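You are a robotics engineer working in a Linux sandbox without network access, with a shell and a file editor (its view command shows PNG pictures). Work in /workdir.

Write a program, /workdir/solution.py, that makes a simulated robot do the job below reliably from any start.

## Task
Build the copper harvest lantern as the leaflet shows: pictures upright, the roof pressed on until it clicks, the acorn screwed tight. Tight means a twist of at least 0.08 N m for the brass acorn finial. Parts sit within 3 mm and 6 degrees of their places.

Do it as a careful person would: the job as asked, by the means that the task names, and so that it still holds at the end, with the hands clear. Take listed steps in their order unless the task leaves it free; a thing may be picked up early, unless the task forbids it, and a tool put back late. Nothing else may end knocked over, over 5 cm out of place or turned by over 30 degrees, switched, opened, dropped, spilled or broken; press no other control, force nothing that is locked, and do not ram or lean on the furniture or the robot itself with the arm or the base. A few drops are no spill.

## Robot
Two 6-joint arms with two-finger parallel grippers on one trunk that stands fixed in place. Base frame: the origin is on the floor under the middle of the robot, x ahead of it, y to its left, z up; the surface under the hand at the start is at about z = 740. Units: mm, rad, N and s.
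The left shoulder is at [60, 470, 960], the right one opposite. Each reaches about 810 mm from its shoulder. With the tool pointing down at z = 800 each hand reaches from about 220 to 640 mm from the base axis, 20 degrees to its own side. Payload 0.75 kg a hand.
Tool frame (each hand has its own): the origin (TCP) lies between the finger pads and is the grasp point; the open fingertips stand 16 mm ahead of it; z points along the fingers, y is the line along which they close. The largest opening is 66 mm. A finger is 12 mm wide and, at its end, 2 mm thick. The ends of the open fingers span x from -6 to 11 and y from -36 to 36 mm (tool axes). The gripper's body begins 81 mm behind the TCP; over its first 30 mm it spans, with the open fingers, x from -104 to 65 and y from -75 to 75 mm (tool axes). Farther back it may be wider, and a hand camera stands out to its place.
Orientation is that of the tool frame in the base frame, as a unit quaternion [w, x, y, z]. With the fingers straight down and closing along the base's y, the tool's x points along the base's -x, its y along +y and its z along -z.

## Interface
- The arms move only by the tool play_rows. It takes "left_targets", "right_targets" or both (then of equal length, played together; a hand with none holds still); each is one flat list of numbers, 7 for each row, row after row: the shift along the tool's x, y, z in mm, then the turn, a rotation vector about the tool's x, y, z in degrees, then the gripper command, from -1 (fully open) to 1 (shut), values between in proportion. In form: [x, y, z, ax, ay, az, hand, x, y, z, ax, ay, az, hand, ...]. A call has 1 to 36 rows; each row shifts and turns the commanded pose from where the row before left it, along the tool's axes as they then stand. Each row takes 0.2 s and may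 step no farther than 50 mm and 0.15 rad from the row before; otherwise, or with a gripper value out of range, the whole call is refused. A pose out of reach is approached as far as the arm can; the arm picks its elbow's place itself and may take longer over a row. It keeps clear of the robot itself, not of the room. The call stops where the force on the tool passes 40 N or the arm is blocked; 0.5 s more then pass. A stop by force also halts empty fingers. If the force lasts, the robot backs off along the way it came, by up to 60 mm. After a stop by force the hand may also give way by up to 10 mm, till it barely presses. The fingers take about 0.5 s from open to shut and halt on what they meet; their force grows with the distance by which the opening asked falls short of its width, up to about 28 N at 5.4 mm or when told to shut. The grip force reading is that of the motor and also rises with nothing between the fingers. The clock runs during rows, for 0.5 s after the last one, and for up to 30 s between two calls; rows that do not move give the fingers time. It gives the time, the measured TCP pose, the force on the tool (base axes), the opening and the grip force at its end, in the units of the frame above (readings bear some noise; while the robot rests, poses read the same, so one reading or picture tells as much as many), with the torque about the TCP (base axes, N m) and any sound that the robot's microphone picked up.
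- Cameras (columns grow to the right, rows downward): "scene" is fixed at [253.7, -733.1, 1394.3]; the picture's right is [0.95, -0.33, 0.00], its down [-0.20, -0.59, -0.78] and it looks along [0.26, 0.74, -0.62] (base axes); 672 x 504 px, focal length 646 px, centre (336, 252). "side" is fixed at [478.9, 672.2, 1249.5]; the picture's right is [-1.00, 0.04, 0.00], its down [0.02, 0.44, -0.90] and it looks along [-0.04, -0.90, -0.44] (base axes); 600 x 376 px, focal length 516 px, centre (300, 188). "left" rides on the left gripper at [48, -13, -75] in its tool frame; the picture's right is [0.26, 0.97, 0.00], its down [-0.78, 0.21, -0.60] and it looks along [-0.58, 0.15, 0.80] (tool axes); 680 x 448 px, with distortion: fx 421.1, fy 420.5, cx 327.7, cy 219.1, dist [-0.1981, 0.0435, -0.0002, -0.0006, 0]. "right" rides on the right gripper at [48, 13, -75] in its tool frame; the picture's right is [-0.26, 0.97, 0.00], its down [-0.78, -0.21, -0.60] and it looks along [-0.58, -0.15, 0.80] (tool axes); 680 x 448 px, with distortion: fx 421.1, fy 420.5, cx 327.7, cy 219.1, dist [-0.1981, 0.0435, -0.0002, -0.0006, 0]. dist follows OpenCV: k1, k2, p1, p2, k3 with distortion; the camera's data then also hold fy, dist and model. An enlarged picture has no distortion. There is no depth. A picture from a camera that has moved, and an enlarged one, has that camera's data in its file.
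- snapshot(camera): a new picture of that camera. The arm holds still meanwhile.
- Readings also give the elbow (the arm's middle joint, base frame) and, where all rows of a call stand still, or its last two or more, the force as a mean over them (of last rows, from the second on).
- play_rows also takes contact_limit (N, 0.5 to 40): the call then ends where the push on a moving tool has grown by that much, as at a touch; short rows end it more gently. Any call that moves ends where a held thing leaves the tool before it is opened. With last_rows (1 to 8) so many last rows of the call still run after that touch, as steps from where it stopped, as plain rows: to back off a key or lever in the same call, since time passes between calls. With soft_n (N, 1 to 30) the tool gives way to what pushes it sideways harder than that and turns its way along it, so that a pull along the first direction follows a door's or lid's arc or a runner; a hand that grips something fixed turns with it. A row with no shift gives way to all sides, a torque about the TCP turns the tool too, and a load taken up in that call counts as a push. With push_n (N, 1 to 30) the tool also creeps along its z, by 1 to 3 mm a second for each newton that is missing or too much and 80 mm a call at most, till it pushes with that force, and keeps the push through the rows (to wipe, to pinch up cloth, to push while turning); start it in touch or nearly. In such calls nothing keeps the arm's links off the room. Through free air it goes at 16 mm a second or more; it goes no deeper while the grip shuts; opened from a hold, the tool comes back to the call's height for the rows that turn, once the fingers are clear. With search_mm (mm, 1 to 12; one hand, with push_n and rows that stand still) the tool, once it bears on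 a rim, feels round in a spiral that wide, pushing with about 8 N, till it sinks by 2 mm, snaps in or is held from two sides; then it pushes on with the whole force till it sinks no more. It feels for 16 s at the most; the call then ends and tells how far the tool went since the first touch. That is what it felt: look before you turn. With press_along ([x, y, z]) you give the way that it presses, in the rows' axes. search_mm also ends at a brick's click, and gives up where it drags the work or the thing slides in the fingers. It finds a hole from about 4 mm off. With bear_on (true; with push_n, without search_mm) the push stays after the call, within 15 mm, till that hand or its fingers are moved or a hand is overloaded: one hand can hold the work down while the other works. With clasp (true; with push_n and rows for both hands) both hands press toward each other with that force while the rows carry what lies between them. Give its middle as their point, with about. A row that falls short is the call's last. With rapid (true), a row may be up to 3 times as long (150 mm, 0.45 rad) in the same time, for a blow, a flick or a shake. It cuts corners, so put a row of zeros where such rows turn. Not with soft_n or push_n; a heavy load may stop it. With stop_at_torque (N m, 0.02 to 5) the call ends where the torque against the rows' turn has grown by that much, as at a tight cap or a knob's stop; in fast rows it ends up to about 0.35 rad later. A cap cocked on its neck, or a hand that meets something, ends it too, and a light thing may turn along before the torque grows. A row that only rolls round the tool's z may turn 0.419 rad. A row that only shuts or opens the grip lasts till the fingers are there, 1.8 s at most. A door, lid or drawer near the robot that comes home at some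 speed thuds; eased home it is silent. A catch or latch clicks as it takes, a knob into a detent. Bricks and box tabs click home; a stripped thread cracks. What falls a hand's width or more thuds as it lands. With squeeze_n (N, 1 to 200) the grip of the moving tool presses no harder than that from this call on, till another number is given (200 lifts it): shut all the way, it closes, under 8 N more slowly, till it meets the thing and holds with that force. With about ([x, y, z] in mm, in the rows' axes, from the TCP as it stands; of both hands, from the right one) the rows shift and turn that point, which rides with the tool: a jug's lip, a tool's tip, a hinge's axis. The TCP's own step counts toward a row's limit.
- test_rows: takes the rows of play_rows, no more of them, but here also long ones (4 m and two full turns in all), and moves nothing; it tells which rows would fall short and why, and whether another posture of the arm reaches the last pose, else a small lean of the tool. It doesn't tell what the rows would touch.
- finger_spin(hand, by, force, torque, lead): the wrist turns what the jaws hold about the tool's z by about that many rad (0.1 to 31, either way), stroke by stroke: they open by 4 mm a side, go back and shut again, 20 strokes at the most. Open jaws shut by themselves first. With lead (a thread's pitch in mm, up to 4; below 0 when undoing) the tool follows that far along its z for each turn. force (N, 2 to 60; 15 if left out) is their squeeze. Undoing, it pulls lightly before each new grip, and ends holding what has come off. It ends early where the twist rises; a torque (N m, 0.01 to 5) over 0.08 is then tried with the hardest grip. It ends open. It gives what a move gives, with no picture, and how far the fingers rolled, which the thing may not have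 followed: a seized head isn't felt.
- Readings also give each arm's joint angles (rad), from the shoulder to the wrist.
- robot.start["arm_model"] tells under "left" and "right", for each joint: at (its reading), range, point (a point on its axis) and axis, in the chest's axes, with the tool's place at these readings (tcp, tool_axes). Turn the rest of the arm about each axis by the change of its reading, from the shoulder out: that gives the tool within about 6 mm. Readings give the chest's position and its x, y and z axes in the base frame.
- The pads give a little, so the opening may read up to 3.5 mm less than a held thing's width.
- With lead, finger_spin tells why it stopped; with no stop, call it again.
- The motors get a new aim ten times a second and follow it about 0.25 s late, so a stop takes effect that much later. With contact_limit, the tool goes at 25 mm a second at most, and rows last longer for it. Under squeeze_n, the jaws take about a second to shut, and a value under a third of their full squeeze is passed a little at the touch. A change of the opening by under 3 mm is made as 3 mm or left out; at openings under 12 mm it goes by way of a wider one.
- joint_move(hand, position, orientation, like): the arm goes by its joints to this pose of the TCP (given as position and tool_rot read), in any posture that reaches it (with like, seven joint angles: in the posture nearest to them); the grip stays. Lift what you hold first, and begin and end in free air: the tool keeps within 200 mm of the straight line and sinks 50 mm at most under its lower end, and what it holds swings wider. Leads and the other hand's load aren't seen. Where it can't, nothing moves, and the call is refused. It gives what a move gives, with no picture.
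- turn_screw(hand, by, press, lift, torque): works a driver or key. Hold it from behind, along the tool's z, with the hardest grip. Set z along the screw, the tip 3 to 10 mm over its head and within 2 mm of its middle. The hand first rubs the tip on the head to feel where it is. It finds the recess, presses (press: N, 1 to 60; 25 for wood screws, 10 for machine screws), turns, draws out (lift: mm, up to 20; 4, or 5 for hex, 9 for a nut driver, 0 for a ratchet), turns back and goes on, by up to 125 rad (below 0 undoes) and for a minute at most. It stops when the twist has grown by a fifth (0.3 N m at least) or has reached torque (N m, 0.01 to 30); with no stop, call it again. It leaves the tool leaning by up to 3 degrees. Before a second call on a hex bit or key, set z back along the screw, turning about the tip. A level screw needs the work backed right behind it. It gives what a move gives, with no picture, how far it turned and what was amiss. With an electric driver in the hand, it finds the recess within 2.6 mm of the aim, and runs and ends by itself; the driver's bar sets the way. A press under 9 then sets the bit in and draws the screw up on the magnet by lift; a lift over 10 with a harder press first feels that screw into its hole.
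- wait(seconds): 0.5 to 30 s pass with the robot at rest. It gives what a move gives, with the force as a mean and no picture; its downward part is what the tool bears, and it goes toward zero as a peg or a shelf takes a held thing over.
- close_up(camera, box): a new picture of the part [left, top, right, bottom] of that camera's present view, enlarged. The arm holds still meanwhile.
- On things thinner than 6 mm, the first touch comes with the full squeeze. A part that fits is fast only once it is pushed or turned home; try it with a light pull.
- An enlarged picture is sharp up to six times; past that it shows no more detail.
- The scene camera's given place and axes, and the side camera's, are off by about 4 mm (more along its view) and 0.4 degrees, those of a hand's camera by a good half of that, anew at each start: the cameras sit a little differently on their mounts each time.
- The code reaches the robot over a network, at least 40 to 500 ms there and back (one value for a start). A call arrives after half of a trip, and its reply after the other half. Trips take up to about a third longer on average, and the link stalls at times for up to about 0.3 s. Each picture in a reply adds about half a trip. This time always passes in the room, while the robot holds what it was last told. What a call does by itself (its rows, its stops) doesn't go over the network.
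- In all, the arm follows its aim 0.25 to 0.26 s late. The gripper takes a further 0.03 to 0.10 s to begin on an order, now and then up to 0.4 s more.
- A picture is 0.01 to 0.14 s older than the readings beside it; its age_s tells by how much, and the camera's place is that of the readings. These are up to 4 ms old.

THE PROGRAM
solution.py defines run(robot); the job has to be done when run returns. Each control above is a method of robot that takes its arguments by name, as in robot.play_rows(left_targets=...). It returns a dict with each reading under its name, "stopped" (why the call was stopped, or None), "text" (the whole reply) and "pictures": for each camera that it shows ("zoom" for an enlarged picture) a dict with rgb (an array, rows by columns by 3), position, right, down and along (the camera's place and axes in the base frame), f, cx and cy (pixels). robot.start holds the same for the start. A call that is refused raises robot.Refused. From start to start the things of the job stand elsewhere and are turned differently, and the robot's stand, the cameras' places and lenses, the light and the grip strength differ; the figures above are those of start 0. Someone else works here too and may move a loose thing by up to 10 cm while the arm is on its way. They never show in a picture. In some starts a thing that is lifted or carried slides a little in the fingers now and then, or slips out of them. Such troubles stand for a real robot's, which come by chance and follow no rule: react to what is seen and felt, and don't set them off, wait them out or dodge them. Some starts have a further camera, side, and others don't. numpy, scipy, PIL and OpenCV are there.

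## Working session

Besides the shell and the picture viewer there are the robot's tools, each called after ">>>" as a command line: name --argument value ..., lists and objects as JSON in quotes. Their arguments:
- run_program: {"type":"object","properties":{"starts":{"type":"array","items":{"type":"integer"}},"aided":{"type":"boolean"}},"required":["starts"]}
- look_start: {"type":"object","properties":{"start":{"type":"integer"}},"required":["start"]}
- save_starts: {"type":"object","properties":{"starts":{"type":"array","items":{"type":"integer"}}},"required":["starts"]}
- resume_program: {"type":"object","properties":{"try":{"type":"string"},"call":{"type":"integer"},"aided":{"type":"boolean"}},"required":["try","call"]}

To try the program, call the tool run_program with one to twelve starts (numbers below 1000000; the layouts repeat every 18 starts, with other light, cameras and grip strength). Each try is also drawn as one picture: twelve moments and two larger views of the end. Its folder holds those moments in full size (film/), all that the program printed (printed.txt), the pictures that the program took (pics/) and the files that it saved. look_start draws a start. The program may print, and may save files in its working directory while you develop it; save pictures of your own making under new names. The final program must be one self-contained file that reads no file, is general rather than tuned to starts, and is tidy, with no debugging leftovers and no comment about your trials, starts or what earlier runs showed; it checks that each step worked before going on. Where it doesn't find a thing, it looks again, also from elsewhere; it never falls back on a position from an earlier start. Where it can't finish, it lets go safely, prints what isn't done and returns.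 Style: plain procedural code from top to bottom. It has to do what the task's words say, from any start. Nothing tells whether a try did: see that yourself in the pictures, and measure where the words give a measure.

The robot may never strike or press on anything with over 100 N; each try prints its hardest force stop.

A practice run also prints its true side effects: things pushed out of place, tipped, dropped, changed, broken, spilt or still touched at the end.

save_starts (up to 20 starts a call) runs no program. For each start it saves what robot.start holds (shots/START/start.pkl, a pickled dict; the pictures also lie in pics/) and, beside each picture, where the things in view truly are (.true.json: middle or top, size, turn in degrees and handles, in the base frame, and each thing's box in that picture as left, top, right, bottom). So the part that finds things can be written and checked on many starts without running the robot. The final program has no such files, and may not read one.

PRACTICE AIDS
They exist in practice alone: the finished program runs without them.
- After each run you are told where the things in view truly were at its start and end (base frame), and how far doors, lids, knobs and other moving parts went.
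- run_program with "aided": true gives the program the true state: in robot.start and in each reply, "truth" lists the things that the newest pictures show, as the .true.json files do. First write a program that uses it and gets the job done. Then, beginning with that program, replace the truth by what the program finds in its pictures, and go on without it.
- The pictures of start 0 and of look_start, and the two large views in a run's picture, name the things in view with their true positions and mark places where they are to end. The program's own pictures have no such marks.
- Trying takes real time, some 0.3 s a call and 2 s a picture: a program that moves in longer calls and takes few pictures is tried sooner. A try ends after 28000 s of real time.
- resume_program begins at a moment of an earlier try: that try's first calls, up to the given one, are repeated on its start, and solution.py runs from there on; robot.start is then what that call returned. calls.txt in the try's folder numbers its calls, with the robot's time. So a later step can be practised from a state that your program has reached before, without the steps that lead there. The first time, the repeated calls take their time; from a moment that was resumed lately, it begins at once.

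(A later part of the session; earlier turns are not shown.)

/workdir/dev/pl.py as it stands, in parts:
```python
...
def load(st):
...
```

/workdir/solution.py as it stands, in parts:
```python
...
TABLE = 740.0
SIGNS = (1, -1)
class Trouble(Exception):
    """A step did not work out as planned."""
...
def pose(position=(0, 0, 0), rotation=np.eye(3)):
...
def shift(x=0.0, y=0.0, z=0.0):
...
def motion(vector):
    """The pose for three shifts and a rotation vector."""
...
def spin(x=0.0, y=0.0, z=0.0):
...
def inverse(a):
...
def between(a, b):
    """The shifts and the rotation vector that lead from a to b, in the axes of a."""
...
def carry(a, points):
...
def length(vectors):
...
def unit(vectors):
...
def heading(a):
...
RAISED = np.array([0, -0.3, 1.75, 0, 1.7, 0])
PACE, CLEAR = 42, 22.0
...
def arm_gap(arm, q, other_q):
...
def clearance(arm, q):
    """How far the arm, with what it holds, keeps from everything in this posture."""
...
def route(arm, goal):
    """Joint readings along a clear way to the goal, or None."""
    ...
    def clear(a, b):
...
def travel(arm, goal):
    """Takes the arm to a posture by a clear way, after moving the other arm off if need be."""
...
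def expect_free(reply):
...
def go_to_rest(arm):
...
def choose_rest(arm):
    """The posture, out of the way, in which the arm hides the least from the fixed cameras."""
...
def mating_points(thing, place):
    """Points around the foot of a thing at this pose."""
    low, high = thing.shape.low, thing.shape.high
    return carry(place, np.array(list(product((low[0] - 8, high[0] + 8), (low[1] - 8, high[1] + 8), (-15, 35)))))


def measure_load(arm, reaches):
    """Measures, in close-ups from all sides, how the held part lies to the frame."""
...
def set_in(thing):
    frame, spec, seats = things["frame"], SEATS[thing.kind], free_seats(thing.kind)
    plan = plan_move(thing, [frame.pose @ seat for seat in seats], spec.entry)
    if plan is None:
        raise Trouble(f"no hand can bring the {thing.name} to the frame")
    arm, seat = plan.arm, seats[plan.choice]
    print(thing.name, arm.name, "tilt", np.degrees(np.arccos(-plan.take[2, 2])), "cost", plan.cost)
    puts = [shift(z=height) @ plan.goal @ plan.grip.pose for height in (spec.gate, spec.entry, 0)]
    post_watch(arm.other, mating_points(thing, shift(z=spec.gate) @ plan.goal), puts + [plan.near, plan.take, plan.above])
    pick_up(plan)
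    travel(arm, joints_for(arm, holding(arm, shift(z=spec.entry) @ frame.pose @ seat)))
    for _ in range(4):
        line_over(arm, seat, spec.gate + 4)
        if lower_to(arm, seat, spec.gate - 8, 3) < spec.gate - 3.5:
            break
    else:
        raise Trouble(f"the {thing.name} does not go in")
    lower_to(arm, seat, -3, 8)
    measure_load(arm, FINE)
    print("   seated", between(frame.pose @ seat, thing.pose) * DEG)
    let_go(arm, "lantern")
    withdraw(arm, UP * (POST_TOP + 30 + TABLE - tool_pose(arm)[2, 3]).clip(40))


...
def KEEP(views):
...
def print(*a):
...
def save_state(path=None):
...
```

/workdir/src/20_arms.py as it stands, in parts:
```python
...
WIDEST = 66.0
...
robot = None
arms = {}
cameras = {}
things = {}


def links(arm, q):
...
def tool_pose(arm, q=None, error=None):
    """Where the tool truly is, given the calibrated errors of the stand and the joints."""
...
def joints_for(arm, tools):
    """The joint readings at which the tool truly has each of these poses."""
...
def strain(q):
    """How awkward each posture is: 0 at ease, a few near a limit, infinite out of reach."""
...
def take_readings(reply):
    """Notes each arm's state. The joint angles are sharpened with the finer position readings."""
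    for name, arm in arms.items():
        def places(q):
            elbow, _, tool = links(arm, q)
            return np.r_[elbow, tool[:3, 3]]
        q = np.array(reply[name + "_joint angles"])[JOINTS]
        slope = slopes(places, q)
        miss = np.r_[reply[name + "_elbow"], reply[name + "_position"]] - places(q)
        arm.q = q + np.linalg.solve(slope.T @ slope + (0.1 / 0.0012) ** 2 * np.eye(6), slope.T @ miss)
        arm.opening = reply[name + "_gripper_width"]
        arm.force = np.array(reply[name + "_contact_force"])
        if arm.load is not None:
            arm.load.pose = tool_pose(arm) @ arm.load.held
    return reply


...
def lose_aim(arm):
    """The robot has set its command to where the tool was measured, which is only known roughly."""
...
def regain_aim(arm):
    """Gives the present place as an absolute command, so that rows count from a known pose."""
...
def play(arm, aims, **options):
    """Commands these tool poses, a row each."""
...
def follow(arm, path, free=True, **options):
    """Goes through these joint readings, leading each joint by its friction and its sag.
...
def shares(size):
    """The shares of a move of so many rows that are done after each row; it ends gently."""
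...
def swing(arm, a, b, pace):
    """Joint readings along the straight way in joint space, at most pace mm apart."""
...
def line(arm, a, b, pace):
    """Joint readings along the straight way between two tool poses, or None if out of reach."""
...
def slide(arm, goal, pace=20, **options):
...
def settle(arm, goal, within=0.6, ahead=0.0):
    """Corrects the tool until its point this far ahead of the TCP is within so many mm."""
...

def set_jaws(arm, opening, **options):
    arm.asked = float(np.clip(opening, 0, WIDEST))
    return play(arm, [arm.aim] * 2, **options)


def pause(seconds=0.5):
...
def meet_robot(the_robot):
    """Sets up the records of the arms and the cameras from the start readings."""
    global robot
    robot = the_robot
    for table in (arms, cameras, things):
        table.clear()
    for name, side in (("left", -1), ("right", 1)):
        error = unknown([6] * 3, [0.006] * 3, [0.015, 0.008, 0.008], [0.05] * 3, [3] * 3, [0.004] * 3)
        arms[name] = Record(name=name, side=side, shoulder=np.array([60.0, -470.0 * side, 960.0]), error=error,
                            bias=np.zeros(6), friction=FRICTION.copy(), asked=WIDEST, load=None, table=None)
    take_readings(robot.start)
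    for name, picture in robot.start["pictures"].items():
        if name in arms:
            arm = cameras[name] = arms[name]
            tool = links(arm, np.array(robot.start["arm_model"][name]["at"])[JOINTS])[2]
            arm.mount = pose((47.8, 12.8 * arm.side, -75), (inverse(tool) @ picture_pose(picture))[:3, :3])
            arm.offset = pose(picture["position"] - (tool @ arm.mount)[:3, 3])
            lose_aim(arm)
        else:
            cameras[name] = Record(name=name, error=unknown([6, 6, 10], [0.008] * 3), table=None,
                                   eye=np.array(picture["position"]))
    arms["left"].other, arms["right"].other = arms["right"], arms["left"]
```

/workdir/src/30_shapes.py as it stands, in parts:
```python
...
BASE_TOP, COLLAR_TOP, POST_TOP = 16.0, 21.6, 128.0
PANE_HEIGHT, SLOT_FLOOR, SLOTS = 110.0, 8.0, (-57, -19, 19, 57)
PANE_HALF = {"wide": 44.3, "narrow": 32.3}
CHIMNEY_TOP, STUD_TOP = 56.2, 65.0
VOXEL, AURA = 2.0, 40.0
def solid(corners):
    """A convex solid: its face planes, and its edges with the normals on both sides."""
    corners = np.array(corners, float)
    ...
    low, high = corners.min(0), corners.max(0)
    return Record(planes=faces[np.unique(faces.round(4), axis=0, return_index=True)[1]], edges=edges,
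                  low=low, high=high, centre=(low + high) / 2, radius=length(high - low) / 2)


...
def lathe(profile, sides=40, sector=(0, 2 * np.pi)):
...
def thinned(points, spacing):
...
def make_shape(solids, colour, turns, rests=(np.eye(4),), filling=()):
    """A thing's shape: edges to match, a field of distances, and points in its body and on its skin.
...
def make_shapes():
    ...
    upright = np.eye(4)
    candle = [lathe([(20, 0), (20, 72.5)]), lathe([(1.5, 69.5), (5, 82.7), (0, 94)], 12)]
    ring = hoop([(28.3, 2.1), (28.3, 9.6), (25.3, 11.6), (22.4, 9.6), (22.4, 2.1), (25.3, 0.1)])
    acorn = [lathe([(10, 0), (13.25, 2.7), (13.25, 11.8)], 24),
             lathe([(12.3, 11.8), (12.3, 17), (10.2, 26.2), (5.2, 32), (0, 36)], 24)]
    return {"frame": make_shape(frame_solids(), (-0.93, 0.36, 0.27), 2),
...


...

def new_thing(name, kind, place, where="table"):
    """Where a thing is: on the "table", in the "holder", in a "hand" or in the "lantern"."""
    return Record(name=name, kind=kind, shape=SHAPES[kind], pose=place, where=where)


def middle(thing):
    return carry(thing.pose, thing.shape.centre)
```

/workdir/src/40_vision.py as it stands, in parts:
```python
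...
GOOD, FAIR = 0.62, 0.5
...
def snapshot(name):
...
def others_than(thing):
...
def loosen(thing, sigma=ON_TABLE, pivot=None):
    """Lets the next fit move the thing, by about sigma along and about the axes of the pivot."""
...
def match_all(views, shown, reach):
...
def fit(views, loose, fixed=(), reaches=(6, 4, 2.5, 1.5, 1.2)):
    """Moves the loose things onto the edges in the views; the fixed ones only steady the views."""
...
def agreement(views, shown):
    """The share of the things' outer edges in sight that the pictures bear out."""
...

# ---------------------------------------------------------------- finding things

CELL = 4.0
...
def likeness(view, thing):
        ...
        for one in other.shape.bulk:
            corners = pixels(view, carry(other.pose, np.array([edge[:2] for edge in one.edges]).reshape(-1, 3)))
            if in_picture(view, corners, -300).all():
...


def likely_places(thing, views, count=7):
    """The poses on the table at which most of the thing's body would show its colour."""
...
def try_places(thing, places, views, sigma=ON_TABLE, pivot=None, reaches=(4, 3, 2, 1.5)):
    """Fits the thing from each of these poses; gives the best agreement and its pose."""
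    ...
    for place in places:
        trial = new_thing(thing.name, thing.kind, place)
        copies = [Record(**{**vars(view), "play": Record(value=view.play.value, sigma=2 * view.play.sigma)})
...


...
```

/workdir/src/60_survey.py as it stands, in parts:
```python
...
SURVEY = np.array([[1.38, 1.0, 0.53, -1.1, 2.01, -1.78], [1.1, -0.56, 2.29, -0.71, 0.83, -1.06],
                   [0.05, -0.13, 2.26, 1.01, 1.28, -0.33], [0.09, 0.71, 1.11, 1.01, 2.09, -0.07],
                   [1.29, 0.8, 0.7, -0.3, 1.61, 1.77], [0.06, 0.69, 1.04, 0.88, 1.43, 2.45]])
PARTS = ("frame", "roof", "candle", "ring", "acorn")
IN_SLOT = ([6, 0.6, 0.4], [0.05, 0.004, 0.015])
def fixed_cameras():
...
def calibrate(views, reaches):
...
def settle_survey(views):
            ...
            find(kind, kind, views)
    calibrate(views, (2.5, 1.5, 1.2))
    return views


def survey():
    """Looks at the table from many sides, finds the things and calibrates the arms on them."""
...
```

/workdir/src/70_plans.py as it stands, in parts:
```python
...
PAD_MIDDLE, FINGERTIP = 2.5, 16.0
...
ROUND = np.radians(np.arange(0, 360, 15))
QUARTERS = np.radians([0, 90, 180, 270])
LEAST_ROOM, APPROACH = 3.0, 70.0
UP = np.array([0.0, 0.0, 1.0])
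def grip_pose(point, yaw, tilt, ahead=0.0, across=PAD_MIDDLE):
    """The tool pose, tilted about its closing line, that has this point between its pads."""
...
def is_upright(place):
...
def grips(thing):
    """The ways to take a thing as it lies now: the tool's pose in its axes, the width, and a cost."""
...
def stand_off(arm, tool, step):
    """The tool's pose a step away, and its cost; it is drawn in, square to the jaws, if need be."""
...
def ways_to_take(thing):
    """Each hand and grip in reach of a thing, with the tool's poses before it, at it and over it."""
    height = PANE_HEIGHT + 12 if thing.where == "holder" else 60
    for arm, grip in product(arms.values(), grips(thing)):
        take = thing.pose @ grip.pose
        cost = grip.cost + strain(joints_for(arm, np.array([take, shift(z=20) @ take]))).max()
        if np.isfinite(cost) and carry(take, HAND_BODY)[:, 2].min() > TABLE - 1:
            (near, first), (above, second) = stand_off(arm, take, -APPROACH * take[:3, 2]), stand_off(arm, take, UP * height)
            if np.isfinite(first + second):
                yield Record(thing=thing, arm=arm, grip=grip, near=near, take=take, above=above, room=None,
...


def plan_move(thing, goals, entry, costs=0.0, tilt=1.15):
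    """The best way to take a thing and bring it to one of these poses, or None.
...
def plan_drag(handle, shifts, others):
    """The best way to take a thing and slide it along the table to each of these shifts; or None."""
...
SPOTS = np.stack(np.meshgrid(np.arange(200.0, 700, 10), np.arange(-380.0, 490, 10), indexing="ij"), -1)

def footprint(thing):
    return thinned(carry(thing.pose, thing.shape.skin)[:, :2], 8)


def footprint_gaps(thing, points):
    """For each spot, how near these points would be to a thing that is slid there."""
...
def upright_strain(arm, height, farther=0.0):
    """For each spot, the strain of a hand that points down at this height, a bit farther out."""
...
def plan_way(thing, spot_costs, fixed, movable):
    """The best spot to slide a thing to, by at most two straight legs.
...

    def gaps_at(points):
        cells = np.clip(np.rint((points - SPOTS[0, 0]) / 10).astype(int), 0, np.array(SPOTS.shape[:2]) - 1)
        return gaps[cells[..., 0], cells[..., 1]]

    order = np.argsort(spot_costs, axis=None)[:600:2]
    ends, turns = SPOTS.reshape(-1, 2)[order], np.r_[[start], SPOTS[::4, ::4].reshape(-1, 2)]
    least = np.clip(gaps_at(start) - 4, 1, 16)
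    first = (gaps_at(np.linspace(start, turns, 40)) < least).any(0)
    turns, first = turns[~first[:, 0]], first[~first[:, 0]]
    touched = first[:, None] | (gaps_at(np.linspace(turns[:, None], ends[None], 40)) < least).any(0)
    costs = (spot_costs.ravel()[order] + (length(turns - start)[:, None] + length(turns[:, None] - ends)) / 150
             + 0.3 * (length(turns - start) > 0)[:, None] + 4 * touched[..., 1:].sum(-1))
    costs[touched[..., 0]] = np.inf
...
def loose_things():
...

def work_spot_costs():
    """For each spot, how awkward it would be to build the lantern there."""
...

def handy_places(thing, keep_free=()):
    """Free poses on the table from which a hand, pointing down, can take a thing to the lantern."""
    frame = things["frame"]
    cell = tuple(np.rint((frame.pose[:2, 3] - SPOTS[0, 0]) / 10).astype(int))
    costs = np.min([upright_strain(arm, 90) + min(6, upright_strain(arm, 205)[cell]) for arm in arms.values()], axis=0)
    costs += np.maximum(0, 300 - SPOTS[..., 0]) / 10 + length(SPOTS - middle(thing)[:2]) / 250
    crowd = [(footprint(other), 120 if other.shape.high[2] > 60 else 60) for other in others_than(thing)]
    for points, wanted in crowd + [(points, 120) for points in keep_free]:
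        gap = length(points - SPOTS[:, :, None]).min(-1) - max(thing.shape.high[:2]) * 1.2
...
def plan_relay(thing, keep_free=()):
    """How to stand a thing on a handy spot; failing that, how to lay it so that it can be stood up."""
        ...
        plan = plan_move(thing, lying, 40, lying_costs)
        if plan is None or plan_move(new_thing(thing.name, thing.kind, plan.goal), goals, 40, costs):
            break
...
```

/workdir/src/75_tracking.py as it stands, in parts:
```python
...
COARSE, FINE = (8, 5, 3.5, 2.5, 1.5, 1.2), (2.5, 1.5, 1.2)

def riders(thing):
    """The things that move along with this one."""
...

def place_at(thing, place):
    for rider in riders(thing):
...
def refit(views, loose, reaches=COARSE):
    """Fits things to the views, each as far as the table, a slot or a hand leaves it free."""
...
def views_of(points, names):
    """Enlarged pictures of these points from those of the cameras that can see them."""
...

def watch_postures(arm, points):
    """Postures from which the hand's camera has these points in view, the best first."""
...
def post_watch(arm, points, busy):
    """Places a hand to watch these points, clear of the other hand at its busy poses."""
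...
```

```bash
cd /workdir; python3 - <<'E'
def sub(f,a,b,n=1):
    s=open(f).read(); assert a in s,(f,a); open(f,'w').write(s.replace(a,b))
sub('src/30_shapes.py',"lathe([(1.5, 69.5), (5, 82.7), (0, 94)], 12)","lathe([(1.5, 71.5), (5, 81), (3.5, 87.5), (0, 94.5)], 16)")
sub('src/30_shapes.py',"""[lathe([(10, 0), (13.25, 2.7), (13.25, 11.8)], 24),
             lathe([(12.3, 11.8), (12.3, 17), (10.2, 26.2), (5.2, 32), (0, 36)], 24)]""","""[lathe([(10, 0), (13.25, 2.3), (13.25, 12.3)], 24),
             lathe([(12, 12.3), (12, 17), (10.4, 25.2), (5.7, 31), (0, 36.2)], 24)]""")
sub('src/30_shapes.py','''def new_thing(''','''def new_thing(''')
sub('src/30_shapes.py','''def middle(thing):''','''def moved(thing, place):
    """A stand-in for the thing at another pose."""
    return Record(**{**vars(thing), "pose": place})


def middle(thing):''')
sub('src/30_shapes.py','''    return Record(planes=faces[np.unique(faces.round(4), axis=0, return_index=True)[1]], edges=edges,
                  low=low,''','''    return Record(planes=faces[np.unique(faces.round(4), axis=0, return_index=True)[1]], edges=edges,
                  corners=corners, low=low,''')
sub('src/40_vision.py',"carry(other.pose, np.array([edge[:2] for edge in one.edges]).reshape(-1, 3))","carry(other.pose, one.corners)")
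sub('src/40_vision.py',"trial = new_thing(thing.name, thing.kind, place)","trial = moved(thing, place)")
sub('src/40_vision.py','''# ---------------------------------------------------------------- finding things
''','''def support(views, thing):
    """The share of all the thing's edges in sight, inner ones too, that lie on edges in the pictures."""
    hits, total = 0.0, 6.0
    for m in match_all(views, [thing], 1.2):
        hits += (m.weight * np.minimum(2 * m.strength, 1))[np.abs(m.offsets) < max(0.8, 0.5 * m.scale)].sum()
        total += m.weight.sum()
    return hits / total


# ---------------------------------------------------------------- finding things
''')
sub('src/20_arms.py',"things = {}\n","things = {}\nsounds = []\n")
sub('src/20_arms.py','''            arm.load.pose = tool_pose(arm) @ arm.load.held
''','''            arm.load.pose = tool_pose(arm) @ arm.load.held
    sounds.extend(line for line in reply["text"].splitlines() if line.startswith("heard"))
''')
sub('src/20_arms.py','''        arm.force = np.array(reply[name + "_contact_force"])
''','''        arm.force, arm.torque = np.array(reply[name + "_contact_force"]), np.array(reply[name + "_torque"])
''')
sub('src/20_arms.py',"for table in (arms, cameras, things):","for table in (arms, cameras, things, sounds):")
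sub('src/20_arms.py','''def set_jaws(''','''def ease_off(arm):
    """Commands the present posture, so that the hand neither pushes nor springs away."""
    return follow(arm, [arm.q], free=False)


def roll(arm, angle, pace=0.145):
    """Turns the tool about its own axis and leaves the other joints alone."""
    return play(arm, [arm.aim @ spin(z=angle * share) for share in shares(abs(angle) / pace)])


def set_jaws(''')
# survey
s=open('src/60_survey.py').read()
a=s.index("def survey():")
s=s[:a]+'''def look_around(turn=0.0):
    """Pictures of the table from the fixed cameras and, from many sides, from the free hands."""
    free = [arm for arm in arms.values() if arm.load is None]
    for arm in free:
        go_to_rest(arm)
    views = [snapshot(name) for name in fixed_cameras()]
    for arm in free:
        for q in SURVEY + (turn, 0, 0, 0, 0, 0):
            path = route(arm, q) if clearance(arm, q) > CLEAR else None
            if path:
                expect_free(follow(arm, path))
                views.append(snapshot(arm.name))
        go_to_rest(arm)
    return views


def survey():
    """Finds all the things and calibrates the arms on them."""
    for arm in arms.values():
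        arm.rest = choose_rest(arm)
        high = np.r_[arm.q[0], RAISED[1:]]
        expect_free(follow(arm, swing(arm, arm.q, high, PACE) + swing(arm, high, arm.rest, PACE)))
        regain_aim(arm)
    views = []
    for turn in TURNS:
        views += look_around(turn)
        settle_survey(views)
        missing = [kind for kind in (*PARTS, "holder") if kind not in things]
        if not missing:
            things["holder"].home = things["holder"].pose
            return
        things.clear()
    raise Trouble(f"not found: {', '.join(missing)}")


'''
s=s.replace('PARTS = (','TURNS = (0.0, -0.25, 0.25)\nPARTS = (').replace("    calibrate(views, (2.5, 1.5, 1.2))\n    return views\n","    calibrate(views, (2.5, 1.5, 1.2))\n")
open('src/60_survey.py','w').write(s)
# plans
sub('src/70_plans.py','''    height = PANE_HEIGHT + 12 if thing.where == "holder" else 60
    for arm, grip in product(arms.values(), grips(thing)):''','''    height = PANE_HEIGHT + 12 if thing.where == "holder" else 60
    for arm in arms.values():
        if arm.load is thing:
            tool, grip = tool_pose(arm), Record(pose=inverse(thing.held), width=arm.opening)
            yield Record(thing=thing, arm=arm, grip=grip, near=tool, take=tool, above=tool, room=AURA, cost=0.0)
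            return
    for arm, grip in product(arms.values(), grips(thing)):''')
sub('src/70_plans.py',"plan_move(new_thing(thing.name, thing.kind, plan.goal), goals, 40, costs)","plan_move(moved(thing, plan.goal), goals, 40, costs)")
s=open('src/70_plans.py').read()
a=s.index("def work_spot_costs():"); b=s.index("def handy_places(")
s=s[:a]+'''def cell_of(thing):
    return spot_cells(thing.pose[:2, 3])


def swept(thing, shifts):
    """The ground that a thing covers while it is slid to each of these shifts in turn."""
    ends = np.r_[[(0, 0, 0)], shifts][:, :2]
    steps = np.vstack([np.linspace(a, b, 12) for a, b in zip(ends, ends[1:])])
    return thinned((footprint(thing) + steps[:, None]).reshape(-1, 2), 12)


def plan_holder():
    """The hand that is to take the panes, and the shift of the holder that brings them in its reach."""
    holder, choices = things["holder"], []
    toward = -np.sign(holder.pose[0, 1]) * holder.pose[:3, 1] * (1, 1, 0)
    panes = sorted(riders(holder), key=lambda pane: toward @ pane.pose[:3, 3])
    for way in (0, 40, 70, 100, 130, 160, 190):
        ways = [list(ways_to_take(moved(pane, pose(way * toward) @ pane.pose))) for pane in panes[:2]]
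        for arm in arms.values():
            worst = max(min((one.cost for one in options if one.arm is arm), default=np.inf) for options in ways)
            choices.append((worst + way / 50 + 2 * (way > 0), arm, way * toward))
    return min(choices, key=lambda choice: choice[0])[1:]


def work_spot_costs(hand, holder_ground):
    """For each spot, how awkward it would be for this hand to build the lantern there."""
    frame = things["frame"]
    costs = upright_strain(hand, POST_TOP + PANE_HEIGHT, 40)
    costs += np.maximum(0, length(SPOTS - hand.other.shoulder[:2]) - 540) / 25 + np.maximum(0, 285 - SPOTS[..., 0]) / 15
    costs += 8 * np.maximum(0, 1 - footprint_gaps(frame, holder_ground) / 70) ** 2
    for other in loose_things():
        costs += np.clip(70 - footprint_gaps(frame, footprint(other)), 0, 40) / 30
    return costs


'''+s[b:]
s=s.replace('''    cell = tuple(np.rint((frame.pose[:2, 3] - SPOTS[0, 0]) / 10).astype(int))
''','').replace('''    frame = things["frame"]
    costs = np.min([upright_strain(arm, 90) + min(6, upright_strain(arm, 205)[cell])''','''    cell = spot_cells(things["frame"].pose[:2, 3])
    costs = np.min([upright_strain(arm, 90) + min(6, upright_strain(arm, 205)[cell])''')
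s=s.replace('''def cell_of(thing):
    return spot_cells(thing.pose[:2, 3])


''','')
s=s.replace('''    def gaps_at(points):
        cells = np.clip(np.rint((points - SPOTS[0, 0]) / 10).astype(int), 0, np.array(SPOTS.shape[:2]) - 1)
        return gaps[cells[..., 0], cells[..., 1]]

''','').replace("gaps_at(start)","gaps[spot_cells(start)]").replace("gaps_at(np.linspace(start, turns, 40))","gaps[spot_cells(np.linspace(start, turns, 40))]").replace("gaps_at(np.linspace(turns[:, None], ends[None], 40))","gaps[spot_cells(np.linspace(turns[:, None], ends[None], 40))]")
s=s.replace('''def footprint(thing):''','''def spot_cells(points):
    cells = np.clip(np.rint((points - SPOTS[0, 0]) / 10).astype(int), 0, np.array(SPOTS.shape[:2]) - 1)
    return cells[..., 0], cells[..., 1]


def footprint(thing):''')
s=s.replace("4 * touched[..., 1:].sum(-1)","3 * touched[..., 1:].sum(-1)")
s=s.replace("for points, wanted in crowd + [(points, 120) for points in keep_free]:","for points, wanted in crowd + [(points, 120) for points in (*keep_free, home)]:")
s=s.replace("    crowd = [(footprint","    home = footprint(moved(things[\"holder\"], things[\"holder\"].home))\n    crowd = [(footprint")
open('src/70_plans.py','w').write(s)
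E
python3 - <<'E'
s=open('/workdir/src/75_tracking.py').read()
a=s.index("def watch_postures(")
s=s[:a]+'''def measure_load(arm, views, base=None):
    """Measures how a thing lies in the fingers, where it may have slid, and where its base is."""
    thing, start, tool, trials = arm.load, arm.load.pose, tool_pose(arm), []
    if base is not None:
        before = base.pose
        refit(views, [base], FINE)
        if support(views, base) < 0.5:
            refit(views, [base])
        print("   base", between(before, base.pose) * DEG, support(views, base))
    for down, turn in product((0, 3, 6, 10, 15), (0, 0.07, -0.07, 0.16, -0.16)):
        thing.pose = shift(z=-down) @ tool @ spin(y=turn) @ inverse(tool) @ start
        refit(views, [thing], FINE)
        trials.append((support(views, thing) - 0.03 * bool(trials), thing.pose))
        if trials[0][0] > 0.6:
            break
    quality, thing.pose = max(trials, key=lambda trial: trial[0])
    refit(views, [thing] if base is None else [base, thing], FINE)
    print("   load", between(start, thing.pose) * DEG, trials[0][0], quality, *[f"{v.camera.name} {support([v], thing):.2f}" for v in views])
    KEEP(views)


def with_riders(thing):
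    """A stand-in for a thing together with all that rides on it."""
    solids = [solid(carry(inverse(thing.pose) @ rider.pose, one.corners)) for rider in riders(thing) for one in rider.shape.bulk]
    group = moved(thing, thing.pose)
    if solids:
        group.shape = make_shape(thing.shape.solids + solids, thing.shape.colour, 1)
    return group


def empty_slots():
    taken = [pane.pose[:3, 3] for pane in riders(things["holder"])]
    slots = [things["holder"].pose @ shift(0, y, SLOT_FLOOR) for y in SLOTS]
    return [slot for slot in slots if all(length(slot[:3, 3] - spot) > 25 for spot in taken)]


def find_again(thing, views):
    """Seeks a thing, with what rides on it, all over the table; a pane also in the holder's slots."""
    group, carried = with_riders(thing), riders(thing)
    for rider in carried:
        del things[rider.name]
    found = [(*try_places(group, [thing.pose, *likely_places(group, views)], views), "table")]
    if thing.kind in PANE_HALF:
        found += [(*try_places(thing, [slot], views, IN_SLOT, slot), "holder") for slot in empty_slots()]
    things.update({rider.name: rider for rider in carried})
    quality, place, where = max(found, key=lambda one: one[0])
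    print("   find again", thing.name, quality, place[:3, 3], where)
    if quality > FAIR:
        if thing.shape.turns == 2 and is_upright(place) and place[:3, 0] @ thing.pose[:3, 0] < 0:
            place = place @ spin(z=np.pi)
        place_at(thing, place)
        thing.where, thing.astray = where, False


def is_gone(thing, views):
    """Whether the views ought to show a thing that stands on the table, and do not."""
    in_sight = sum((m.weight * m.outer).sum() for m in match_all(views, [thing], 2.6))
    quality = try_places(thing, [thing.pose], views, pivot=pose(middle(thing)))[0]
    NOTE(f"{thing.name[:5]} {in_sight:.0f} {quality:.2f}")
    return in_sight > 20 and quality < 0.35 * in_sight / (in_sight + 6)


def check_table():
    """Makes sure that the things are still where they were, and seeks those that are not."""
    views = [snapshot(name) for name in fixed_cameras()]
    for thing in things.values():
        thing.astray = thing.astray or (thing.where == "table" and is_gone(thing, views))
    NOTE()
    views = []
    for turn in TURNS:
        astray = [thing for thing in things.values() if thing.astray]
        if astray:
            views += look_around(turn)
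            for thing in sorted(astray, key=lambda thing: -thing.shape.radius):
                find_again(thing, views)
    for thing in things.values():
        if thing.astray:
            raise Trouble(f"the {thing.name} is not to be found")


'''+s[a:]
open('/workdir/src/75_tracking.py','w').write(s)
s=open('/workdir/src/30_shapes.py').read()
s=s.replace("pose=place, where=where)","pose=place, where=where, astray=False)")
open('/workdir/src/30_shapes.py','w').write(s)
s=open('/workdir/src/75_tracking.py').read()
a=s.index("def riders("); b=s.index("def place_at(")
r=s[a:b]; open('/workdir/src/75_tracking.py','w').write(s.replace(r,''))
open('/workdir/src/30_shapes.py','a').write(r)
E
cat > src/80_handling.py <<'E'
# ---------------------------------------------------------------- taking, sliding and setting down

def make_way(arm, tools):
    """Sends the other arm to rest if it is in the way of these tool poses."""
    if min(arm_gap(arm, q, arm.other.q) for q in joints_for(arm, np.array(tools))) < 25:
        go_to_rest(arm.other)


def look_at(arm, thing):
    """Corrects a thing's pose with the hand's own camera."""
    view, before = snapshot(arm.name), thing.pose
    refit([view], [thing])
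    quality = agreement([view], [thing])
    print("   look", thing.name, between(before, thing.pose) * DEG, quality, support([view], thing))
    if quality < FAIR:
        KEEP([view])
        place_at(thing, before)
        (things["holder"] if thing.where == "holder" else thing).astray = True
        raise Trouble(f"the {thing.name} is not where it was")


def shut_on(arm, name, width):
    set_jaws(arm, 0)
    pause()
    if not max(1.5, width - 6) < arm.opening < width + 3:
        raise Trouble(f"the {name} is not between the fingers")


def take_hold(plan):
    """Looks at the thing from close by and shuts the fingers on it."""
    arm, thing, grip = plan.arm, plan.thing, plan.grip
    make_way(arm, [plan.near, plan.take, plan.above])
    travel(arm, joints_for(arm, plan.near))
    look_at(arm, thing)
    arm.asked, take = grip.opening, thing.pose @ grip.pose
    expect_free(slide(arm, take @ shift(z=-32)))
    settle(arm, take @ shift(z=-32), 1.2)
    expect_free(slide(arm, take, 8))
    settle(arm, take, 0.8)
    shut_on(arm, thing.name, grip.width)
    miss = between(tool_pose(arm), take)
    print("   took", arm.opening, miss * DEG)
    thing.held, thing.width = motion(miss * (1, 0, 1, 0, 1, 0)) @ inverse(grip.pose), arm.opening
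    thing.where, arm.load = "hand", thing


def pick_up(plan):
    if plan.thing.where != "hand":
        take_hold(plan)
        arm, take = plan.arm, tool_pose(plan.arm)
        expect_free(slide(arm, shift(z=20) @ take, 7))
        expect_free(slide(arm, pose(take[:3, 3] - plan.take[:3, 3]) @ plan.above))


def holding(arm, place):
    """The tool's pose at which what it holds has this pose."""
    return place @ inverse(arm.load.held)


def let_go(arm, where, gap=12.0):
    ease_off(arm)
    arm.load.where, arm.load = where, None
    set_jaws(arm, arm.opening + gap)
    pause()


def withdraw(arm, step):
    """Takes the open hand away by this step, straight at first, and then opens it wide."""
    expect_free(slide(arm, pose(22 * unit(step)) @ tool_pose(arm), 8))
    expect_free(slide(arm, stand_off(arm, tool_pose(arm), step - 22 * unit(step))[0]))
    set_jaws(arm, WIDEST)


def drag(plan, base):
    """Slides the frame by one of its posts, or the holder by one of its panes."""
    arm, handle = plan.arm, plan.thing
    print("drag", base.name, arm.name, np.array(plan.shifts).round().tolist(), plan.cost)
    make_way(arm, [pose(step) @ plan.take for step in plan.shifts] + [plan.leave])
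    where = handle.where
    take_hold(plan)
    take, start = tool_pose(arm), handle.pose
    try:
        for step in plan.shifts:
            expect_free(slide(arm, pose(step) @ take, 12, free=False))
    finally:
        way = (tool_pose(arm) - take)[:3, 3] * (1, 1, 0)
        let_go(arm, where, 16)
        handle.pose = start
        place_at(base, pose(way) @ base.pose)
    withdraw(arm, -APPROACH * take[:3, 2])
    look_at(arm, base)


def set_down(plan, where="table"):
    """Stands what the hand holds at the plan's goal."""
    arm, thing = plan.arm, plan.thing
    make_way(arm, [shift(z=height) @ holding(arm, plan.goal) for height in (0, plan.entry)])
    travel(arm, joints_for(arm, holding(arm, shift(z=plan.entry) @ plan.goal)))
    measure_load(arm, views_of(carry(thing.pose, thing.shape.skin), cameras))
    hover = holding(arm, shift(z=6 if where == "table" else 20) @ plan.goal)
    expect_free(slide(arm, hover, 12))
    settle(arm, hover, 1.0 if where == "table" else 0.4, thing.held[2, 3])
    expect_free(slide(arm, holding(arm, shift(z=-3) @ plan.goal), 3, free=False))
    print("   set down", between(plan.goal, thing.pose) * DEG)
    let_go(arm, where, 16)
    thing.pose = pose(np.r_[thing.pose[:2, 3], plan.goal[2, 3]], plan.goal[:3, :3])
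    withdraw(arm, -APPROACH * tool_pose(arm)[:3, 2])
    look_at(arm, thing)


def move_aside(thing, keep_free=()):
    """Stands a thing on a free and handy spot, or a pane in an empty slot."""
    pane = thing.kind in PANE_HALF
    if pane:
        plan = plan_move(thing, [slot @ spin(z=yaw) for slot in empty_slots() for yaw in (0, np.pi)], PANE_HEIGHT + 12)
    else:
        plan = plan_relay(thing, keep_free)
    if plan is None:
        raise Trouble(f"no hand can move the {thing.name}")
    print("aside", thing.name, plan.arm.name, TILT(plan.take), TILT(plan.goal @ plan.grip.pose), plan.goal[:3, 3], plan.cost)
    pick_up(plan)
    set_down(plan, "holder" if pane else "table")


def recover():
    """After trouble: notes what has been lost, and takes the hands up and clear of the things."""
    pause()
    for arm in arms.values():
        if arm.load is not None and arm.opening < max(1.5, arm.load.width - 4):
            arm.load.where, arm.load.astray, arm.load.pose, arm.load = "table", True, np.eye(4), None
        if arm.load is None and arm.asked == 0:
            ease_off(arm)
            set_jaws(arm, arm.opening + 16)
        for _ in range(8):
            up, cost = stand_off(arm, tool_pose(arm), 20 * UP)
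            if clearance(arm, arm.q) > 15 or np.isinf(cost) or line(arm, tool_pose(arm), up, 8) is None:
                break
            slide(arm, up, 8, free=False)
        if arm.load is None:
            set_jaws(arm, WIDEST)


E
cat > src/90_job.py <<'E'
# ---------------------------------------------------------------- the steps of the job

GROOVE_X, GROOVE_Y, ROOF_SEAT = 48.1, 36.1, 122.0
SEATS = {
    "candle": Record(base="frame", places=[shift(z=BASE_TOP)], yaws=ROUND, gate=COLLAR_TOP - BASE_TOP, entry=126),
    "ring": Record(base="frame", places=[shift(z=COLLAR_TOP)], yaws=ROUND, gate=67, entry=120),
    "wide": Record(base="frame", places=[shift(0, side * GROOVE_Y, BASE_TOP) for side in SIGNS], yaws=QUARTERS[::2],
                   gate=POST_TOP - BASE_TOP, entry=126),
    "narrow": Record(base="frame", places=[shift(side * GROOVE_X, 0, BASE_TOP) for side in SIGNS], yaws=QUARTERS[1::2],
                     gate=POST_TOP - BASE_TOP, entry=126),
    "roof": Record(base="frame", places=[shift(z=ROOF_SEAT)], yaws=QUARTERS[::2], gate=POST_TOP - ROOF_SEAT, entry=30),
    "acorn": Record(base="roof", places=[shift(z=CHIMNEY_TOP)], yaws=ROUND, gate=STUD_TOP - CHIMNEY_TOP, entry=30)}
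STROKE_END, PITCH, TIGHT = 2.65, 0.8, 0.13


def bring_frame_near():
    """Slides the frame to where a hand can work on it from straight above and the other can watch."""
    frame, holder = things["frame"], things["holder"]
    hand, holder_shift = plan_holder()
    for _ in range(8):
        costs = work_spot_costs(hand, swept(holder, [holder_shift]))
        cost, way, in_the_way = plan_way(frame, costs, [holder], loose_things())
        print("frame", hand.name, holder_shift, costs[spot_cells(frame.pose[:2, 3])], cost, way, [t.name for t in in_the_way])
        if costs[spot_cells(frame.pose[:2, 3])] <= cost + 1:
            return
        shifts = [np.r_[end - frame.pose[:2, 3], 0] for end in way]
        if in_the_way:
            move_aside(in_the_way[0], [swept(frame, shifts), swept(holder, [holder_shift])])
            continue
        for part in (shifts, [shifts[0], (shifts[0] + shifts[1]) / 2], shifts[:1]):
            plan = plan_drag(frame, part, others_than(frame))
            if plan is not None:
                drag(plan, frame)
                break
    raise Trouble("the frame cannot be brought near")


def slide_holder(step):
    """Slides the holder, square to its slots, by the pane that is to go in last."""
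    holder = things["holder"]
    ground = swept(holder, [step])
    for thing in loose_things():
        if length(ground[:, None] - footprint(thing)).min() < 20:
            move_aside(thing, [ground])
    others = [thing for thing in things.values() if thing.where != "holder" and thing is not holder]
    plan = plan_drag(next_panes()[-1], [step], others)
    if plan is None:
        raise Trouble("no hand can slide the holder")
    drag(plan, holder)


def bring_holder_near():
    step = plan_holder()[1]
    if step.any():
        slide_holder(step)


def put_holder_back():
    holder = things["holder"]
    if length((holder.home - holder.pose)[:2, 3]) > 30:
        normal = holder.pose[:3, 1] * (1, 1, 0)
        slide_holder(normal * (normal @ (holder.home - holder.pose)[:3, 3]))


def next_panes():
    """The panes that are not in the lantern yet: the wide ones first, and the far one of each kind first."""
    panes = [thing for thing in things.values() if thing.kind in PANE_HALF and thing.where != "lantern"]
    return sorted(panes, key=lambda pane: (pane.kind == "narrow", pane.where != "hand", -pane.pose[0, 3]))


def free_seats(kind):
    """The poses, in the axes of its base, in which a part of this kind is at home."""
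    spec = SEATS[kind]
    taken = [thing.pose[:3, 3] for thing in riders(things["frame"]) if thing.kind == kind]
    return [place @ spin(z=yaw) for place in spec.places for yaw in spec.yaws
            if all(length((things[spec.base].pose @ place)[:3, 3] - spot) > 20 for spot in taken)]


def foot_points(thing, place):
    """Points around the foot of a thing at this pose."""
    low, high = thing.shape.low - 8, thing.shape.high + 8
    return carry(place, np.array(list(product((low[0], high[0]), (low[1], high[1]), (-15, 35)))))


def bring_over_seat(thing):
    """Takes a part and holds it high over its seat, with the other hand watching; gives hand and seat."""
    spec, seats = SEATS[thing.kind], free_seats(thing.kind)
    base, screwed = things[spec.base], thing.kind == "acorn"
    for _ in range(4):
        plan = plan_move(thing, [base.pose @ seat for seat in seats], spec.entry, tilt=0.08 if screwed else 0.8)
        if plan is not None:
            break
        move_aside(thing)
    else:
        raise Trouble(f"no hand can bring the {thing.name} to its place")
    print(thing.name, plan.arm.name, TILT(plan.take), plan.cost)
    arm, seat = plan.arm, seats[plan.choice]
    busy = [shift(z=height) @ plan.goal @ spin(z=yaw) @ plan.grip.pose
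            for height in (spec.gate, spec.entry, 0) for yaw in (QUARTERS if screwed else [0])]
    post_watch(arm.other, foot_points(thing, shift(z=spec.gate) @ plan.goal), busy + [plan.near, plan.take, plan.above])
    pick_up(plan)
    travel(arm, joints_for(arm, holding(arm, shift(z=spec.entry) @ base.pose @ seat)))
    return arm, seat


def line_up_over(arm, base, seat, height):
    """Holds a part this high over its seat and corrects it until the pictures show it in line."""
    thing = arm.load
    for _ in range(4):
        goal = holding(arm, shift(z=height) @ base.pose @ seat)
        expect_free(slide(arm, goal, 12))
        settle(arm, goal, 0.4, thing.held[2, 3])
        measure_load(arm, views_of(foot_points(thing, thing.pose), cameras), base)
        miss = between(shift(z=height) @ base.pose @ seat, thing.pose)
        print("   over", miss * DEG)
        if length(miss[:2]) < 0.7 and length(miss[3:5]) < 0.02 and abs(miss[5]) * thing.shape.turns < 0.018:
            break


def lower_to(arm, place, height, pace):
    """Lowers a part toward this height over a place, and tells how high it gets."""
    expect_free(slide(arm, holding(arm, shift(z=height) @ place), pace, free=False))
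    print("   lower", height, between(place, arm.load.pose) * DEG, arm.force, sounds)
    return arm.load.pose[2, 3] - place[2, 3]


def enter(arm, seat, sunk):
    """Lowers a part until its foot has sunk so far into its seat; if it lands, lines it up anew."""
    thing, spec = arm.load, SEATS[arm.load.kind]
    base = things[spec.base]
    measure_load(arm, views_of(foot_points(thing, thing.pose), cameras), base)
    for _ in range(5):
        line_up_over(arm, base, seat, spec.gate + 4)
        if lower_to(arm, base.pose @ seat, spec.gate - sunk - 4, 3) < spec.gate - sunk:
            return
    raise Trouble(f"the {thing.name} does not go in")


def set_in(thing):
    """Sets a part into its seat in the frame."""
    frame = things["frame"]
    arm, seat = bring_over_seat(thing)
    enter(arm, seat, 3.5)
    if lower_to(arm, frame.pose @ seat, -3, 8) > 2.5:
        raise Trouble(f"the {thing.name} does not go all the way down")
    let_go(arm, "lantern")
    thing.pose = frame.pose @ seat
    withdraw(arm, UP * max(40, TABLE + POST_TOP + 35 - tool_pose(arm)[2, 3]))
    views = views_of(carry(thing.pose, thing.shape.skin), cameras)
    refit(views, [frame], FINE)
    fit(views, [loosen(thing, ([1] * 3, [0.01] * 3))], reaches=FINE)
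    print("   seated", between(frame.pose @ seat, thing.pose) * DEG, support(views, thing), support(views, frame))
    KEEP(views)


def set_pane_in():
    set_in(next_panes()[0])


def press_roof():
    """Presses the roof down with both fingertips on its chimney, harder and harder until it clicks."""
    roof, choices = things["roof"], []
    for arm, yaw in product(arms.values(), ROUND):
        tool = roof.pose @ grip_pose((0, 0, CHIMNEY_TOP), yaw, 0, FINGERTIP)
        crosswise = abs(unit(tool[:2, 3] - arm.shoulder[:2]) @ tool[:2, 1])
        choices.append((strain(joints_for(arm, shift(z=40) @ tool)) + 3 * crosswise, arm, tool))
    _, arm, tool = min(choices, key=lambda choice: choice[0])
    print("press", arm.name, sounds)
    make_way(arm, [tool, shift(z=40) @ tool])
    travel(arm, joints_for(arm, shift(z=40) @ tool))
    grip = inverse(roof.pose) @ tool
    look_at(arm, roof)
    arm.asked = 15.0
    expect_free(slide(arm, shift(z=15) @ roof.pose @ grip))
    settle(arm, shift(z=15) @ roof.pose @ grip, 1.0)
    expect_free(slide(arm, shift(z=2) @ roof.pose @ grip, 4, free=False))
    for force in (10, 17, 24, 30, 30):
        if not has_clicked():
            play(arm, [arm.aim] * 8, push_n=force)
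            lose_aim(arm)
            print("   push", force, between(roof.pose @ grip, tool_pose(arm)) * DEG, arm.force, sounds)
    withdraw(arm, 50 * UP)
    look_at(arm, roof)
    if not has_clicked():
        raise Trouble("the roof does not click")


def has_clicked():
    return any("snap" in sound or "click" in sound for sound in sounds)


def set_roof_on():
    sounds.clear()
    set_in(things["roof"])


def roll_to_start(arm):
    expect_free(roll(arm, -STROKE_END - arm.side * arm.q[5]))


def set_acorn_on():
    """Sets the acorn on the stud and gives it a first stroke, so that its thread holds it."""
    acorn, roof = things["acorn"], things["roof"]
    arm, seat = bring_over_seat(acorn)
    roll_to_start(arm)
    seat = seat @ spin(z=heading(inverse(roof.pose @ seat) @ acorn.pose))
    enter(arm, seat, 0.7)
    expect_free(roll(arm, 2 * STROKE_END, 0.1))
    acorn.turned, acorn.rise = 2 * STROKE_END, (acorn.pose - roof.pose @ seat)[2, 3]
    let_go(arm, "lantern", 14)


def twist_reading(arm, count):
    """The twist that the tool puts on what it holds, with its joint's friction, as a mean of readings."""
    readings = [arm.torque[2]]
    for _ in range(count - 1):
        pause()
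        readings.append(arm.torque[2])
    return np.mean(readings)


def screw_acorn_tight():
    """Turns the acorn, stroke by stroke, until its twist has risen well above that of its free run."""
    acorn, roof, free_run = things["acorn"], things["roof"], []
    arm = min(arms.values(), key=lambda arm: length(tool_pose(arm)[:3, 3] - acorn.pose[:3, 3]))
    for _ in range(12):
        set_jaws(arm, acorn.width + 14)
        roll_to_start(arm)
        rise = max(0.0, acorn.rise - PITCH * (acorn.turned - 2 * STROKE_END) / (2 * np.pi))
        acorn.pose[2, 3] = roof.pose[2, 3] + CHIMNEY_TOP + rise
        settle(arm, pose(acorn.pose[:3, 3] + (FINGERTIP + 5) * UP) @ spin(z=heading(tool_pose(arm))) @ spin(x=np.pi), 0.6)
        shut_on(arm, acorn.name, acorn.width)
        log = []
        while arm.side * arm.q[5] < STROKE_END - 0.1:
            step = 0.18 if free_run and twist_reading(arm, 1) > np.median(free_run) + TIGHT / 2 else 0.38
            expect_free(roll(arm, step, 0.1))
            acorn.turned += step
            free_run.append(twist_reading(arm, 1))
            log.append(free_run[-1])
            level = np.median(free_run) + TIGHT
            if len(free_run) > 8 and free_run[-1] > level and twist_reading(arm, 5) > level:
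                print("   tight", acorn.turned, np.array(log), level, arm.torque[2], sounds)
                ease_off(arm)
                set_jaws(arm, acorn.width + 14)
                withdraw(arm, 60 * UP)
                look_at(arm, roof)
                return
        print("   stroke", acorn.turned, np.array(log), carry(inverse(roof.pose), tool_pose(arm)[:3, 3]))
        acorn.pose[:2, 3] = tool_pose(arm)[:2, 3]
    raise Trouble("the acorn does not get tight")


# ---------------------------------------------------------------- the job

STEPS = (("bring the frame near", bring_frame_near),
         ("set the candle in its socket", lambda: set_in(things["candle"])),
         ("lay the berry ring over the candle", lambda: set_in(things["ring"])),
         ("bring the panes in reach", bring_holder_near),
         ("slide the first pumpkin pane in", set_pane_in),
         ("slide the second pumpkin pane in", set_pane_in),
         ("slide the first leaf pane in", set_pane_in),
         ("put the holder back", put_holder_back),
         ("slide the second leaf pane in", set_pane_in),
         ("set the roof on", set_roof_on),
         ("press the roof until it clicks", press_roof),
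         ("set the acorn on its stud", set_acorn_on),
         ("screw the acorn tight", screw_acorn_tight))


def attempt(step, tries=5):
    """Does a step; after trouble, gets clear, looks again and tries anew."""
    for left in reversed(range(tries)):
        try:
            check_table()
            return step()
        except (Trouble, robot.Refused) as trouble:
            print(f"Trouble: {trouble}.")
            recover()
            if not left:
                raise


def leave_tidy():
    """Puts down whatever a hand still holds and takes both arms clear."""
    for arm in arms.values():
        try:
            if arm.load is not None:
                move_aside(arm.load)
            go_to_rest(arm)
        except (Trouble, robot.Refused) as trouble:
            print(f"Trouble: {trouble}.")


def run(the_robot):
    meet_robot(the_robot)
    to_do = list(STEPS)
    try:
        survey()
        while to_do:
            SAVE(len(STEPS) - len(to_do))
            attempt(to_do[0][1])
            del to_do[0]
    except (Trouble, robot.Refused) as trouble:
        print(f"Giving up: {trouble}.")
    leave_tidy()
    print("Not done: " + "; ".join(name for name, _ in to_do) + "." if to_do else "The lantern is built.")
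E
cat >> dev/keep.py <<'E'
DEG = np.array([1, 1, 1, 57.3, 57.3, 57.3])
def TILT(T): return int(round(np.degrees(np.arccos(np.clip(-T[2,2],-1,1)))))
_notes=[]
def NOTE(s=None):
    if s: _notes.append(s)
    else: print('   table:',' | '.join(_notes)); _notes.clear()
def SAVE(k): print('STEP',k,STEPS[k][0]); save_state()
E
python3 dev/build.py keep; python3 -m pyflakes solution.py 2>/dev/null | head
```

```text
2100 lines
```

>>> run_program --starts '[1,2]'

```text
start 1: the program ran to its end; ended at 1349 s after 897 calls; force stops 0; side effects: none; picture: runs/025_start1/film.png
truly, at the start (base frame, mm): copper lantern frame middle [458.0, 52.0, 804.0], turned -42.0 degrees; slim flameless candle middle [276.0, 93.0, 787.0], turned -42.0 degrees; red berry ring middle [551.0, 213.0, 746.0], turned 6.0 degrees; wide pumpkin pane middle [588.0, -102.0, 803.0], turned -81.0 degrees; wide pumpkin pane middle [513.0, -113.0, 803.0], turned -81.0 degrees; narrow leaf pane middle [550.0, -107.0, 803.0], turned -81.0 degrees; narrow leaf pane middle [475.0, -119.0, 803.0], turned -81.0 degrees; copper lantern roof middle [536.0, 405.0, 772.0], turned -162.0 degrees; brass acorn finial middle [579.0, 22.0, 752.0], turned 39.0 degrees
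truly, at the end (base frame, mm): copper lantern frame middle [296.0, -30.0, 804.0], turned -45.0 degrees; slim flameless candle middle [296.0, -30.0, 803.0], turned 2.0 degrees; red berry ring middle [295.0, -31.0, 768.0], turned -140.0 degrees; wide pumpkin pane middle [480.0, -123.0, 813.0], turned -81.0 degrees; wide pumpkin pane middle [418.0, -126.0, 803.0], turned -81.0 degrees; narrow leaf pane middle [455.0, -120.0, 803.0], turned -81.0 degrees; narrow leaf pane middle [380.0, -134.0, 803.0], turned -81.0 degrees; copper lantern roof middle [536.0, 405.0, 772.0], turned -162.0 degrees; brass acorn finial middle [579.0, 22.0, 752.0], turned 39.0 degrees

start 2: the program ran to its end; ended at 3219 s after 1405 calls; force stops 0; side effects: none; picture: runs/025_start2/film.png
truly, at the start (base frame, mm): copper lantern frame middle [476.0, 32.0, 804.0], turned 67.0 degrees; slim flameless candle middle [333.0, 217.0, 787.0], turned -83.0 degrees; red berry ring middle [333.0, -15.0, 746.0], turned -74.0 degrees; wide pumpkin pane middle [471.0, -141.0, 803.0], turned -97.0 degrees; wide pumpkin pane middle [396.0, -133.0, 803.0], turned -97.0 degrees; narrow leaf pane middle [433.0, -137.0, 803.0], turned -97.0 degrees; narrow leaf pane middle [358.0, -128.0, 803.0], turned -97.0 degrees; copper lantern roof middle [485.0, 267.0, 772.0], turned 151.0 degrees; brass acorn finial middle [574.0, -119.0, 752.0], turned 55.0 degrees; pane holder middle [417.0, -135.0, 752.0], turned -97.0 degrees
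truly, at the end (base frame, mm): copper lantern frame middle [278.0, -8.0, 804.0], turned -13.0 degrees; slim flameless candle middle [278.0, -8.0, 803.0], turned -95.0 degrees; red berry ring middle [277.0, -9.0, 768.0], turned 111.0 degrees; wide pumpkin pane middle [286.0, 27.0, 811.0], turned -13.0 degrees; wide pumpkin pane middle [271.0, -43.0, 811.0], turned 167.0 degrees; narrow leaf pane middle [231.0, 2.0, 811.0], turned -103.0 degrees; narrow leaf pane middle [325.0, -19.0, 811.0], turned 77.0 degrees; copper lantern roof middle [278.0, -8.0, 894.0], turned -13.0 degrees; brass acorn finial middle [278.0, -8.0, 936.0], turned -61.0 degrees
```

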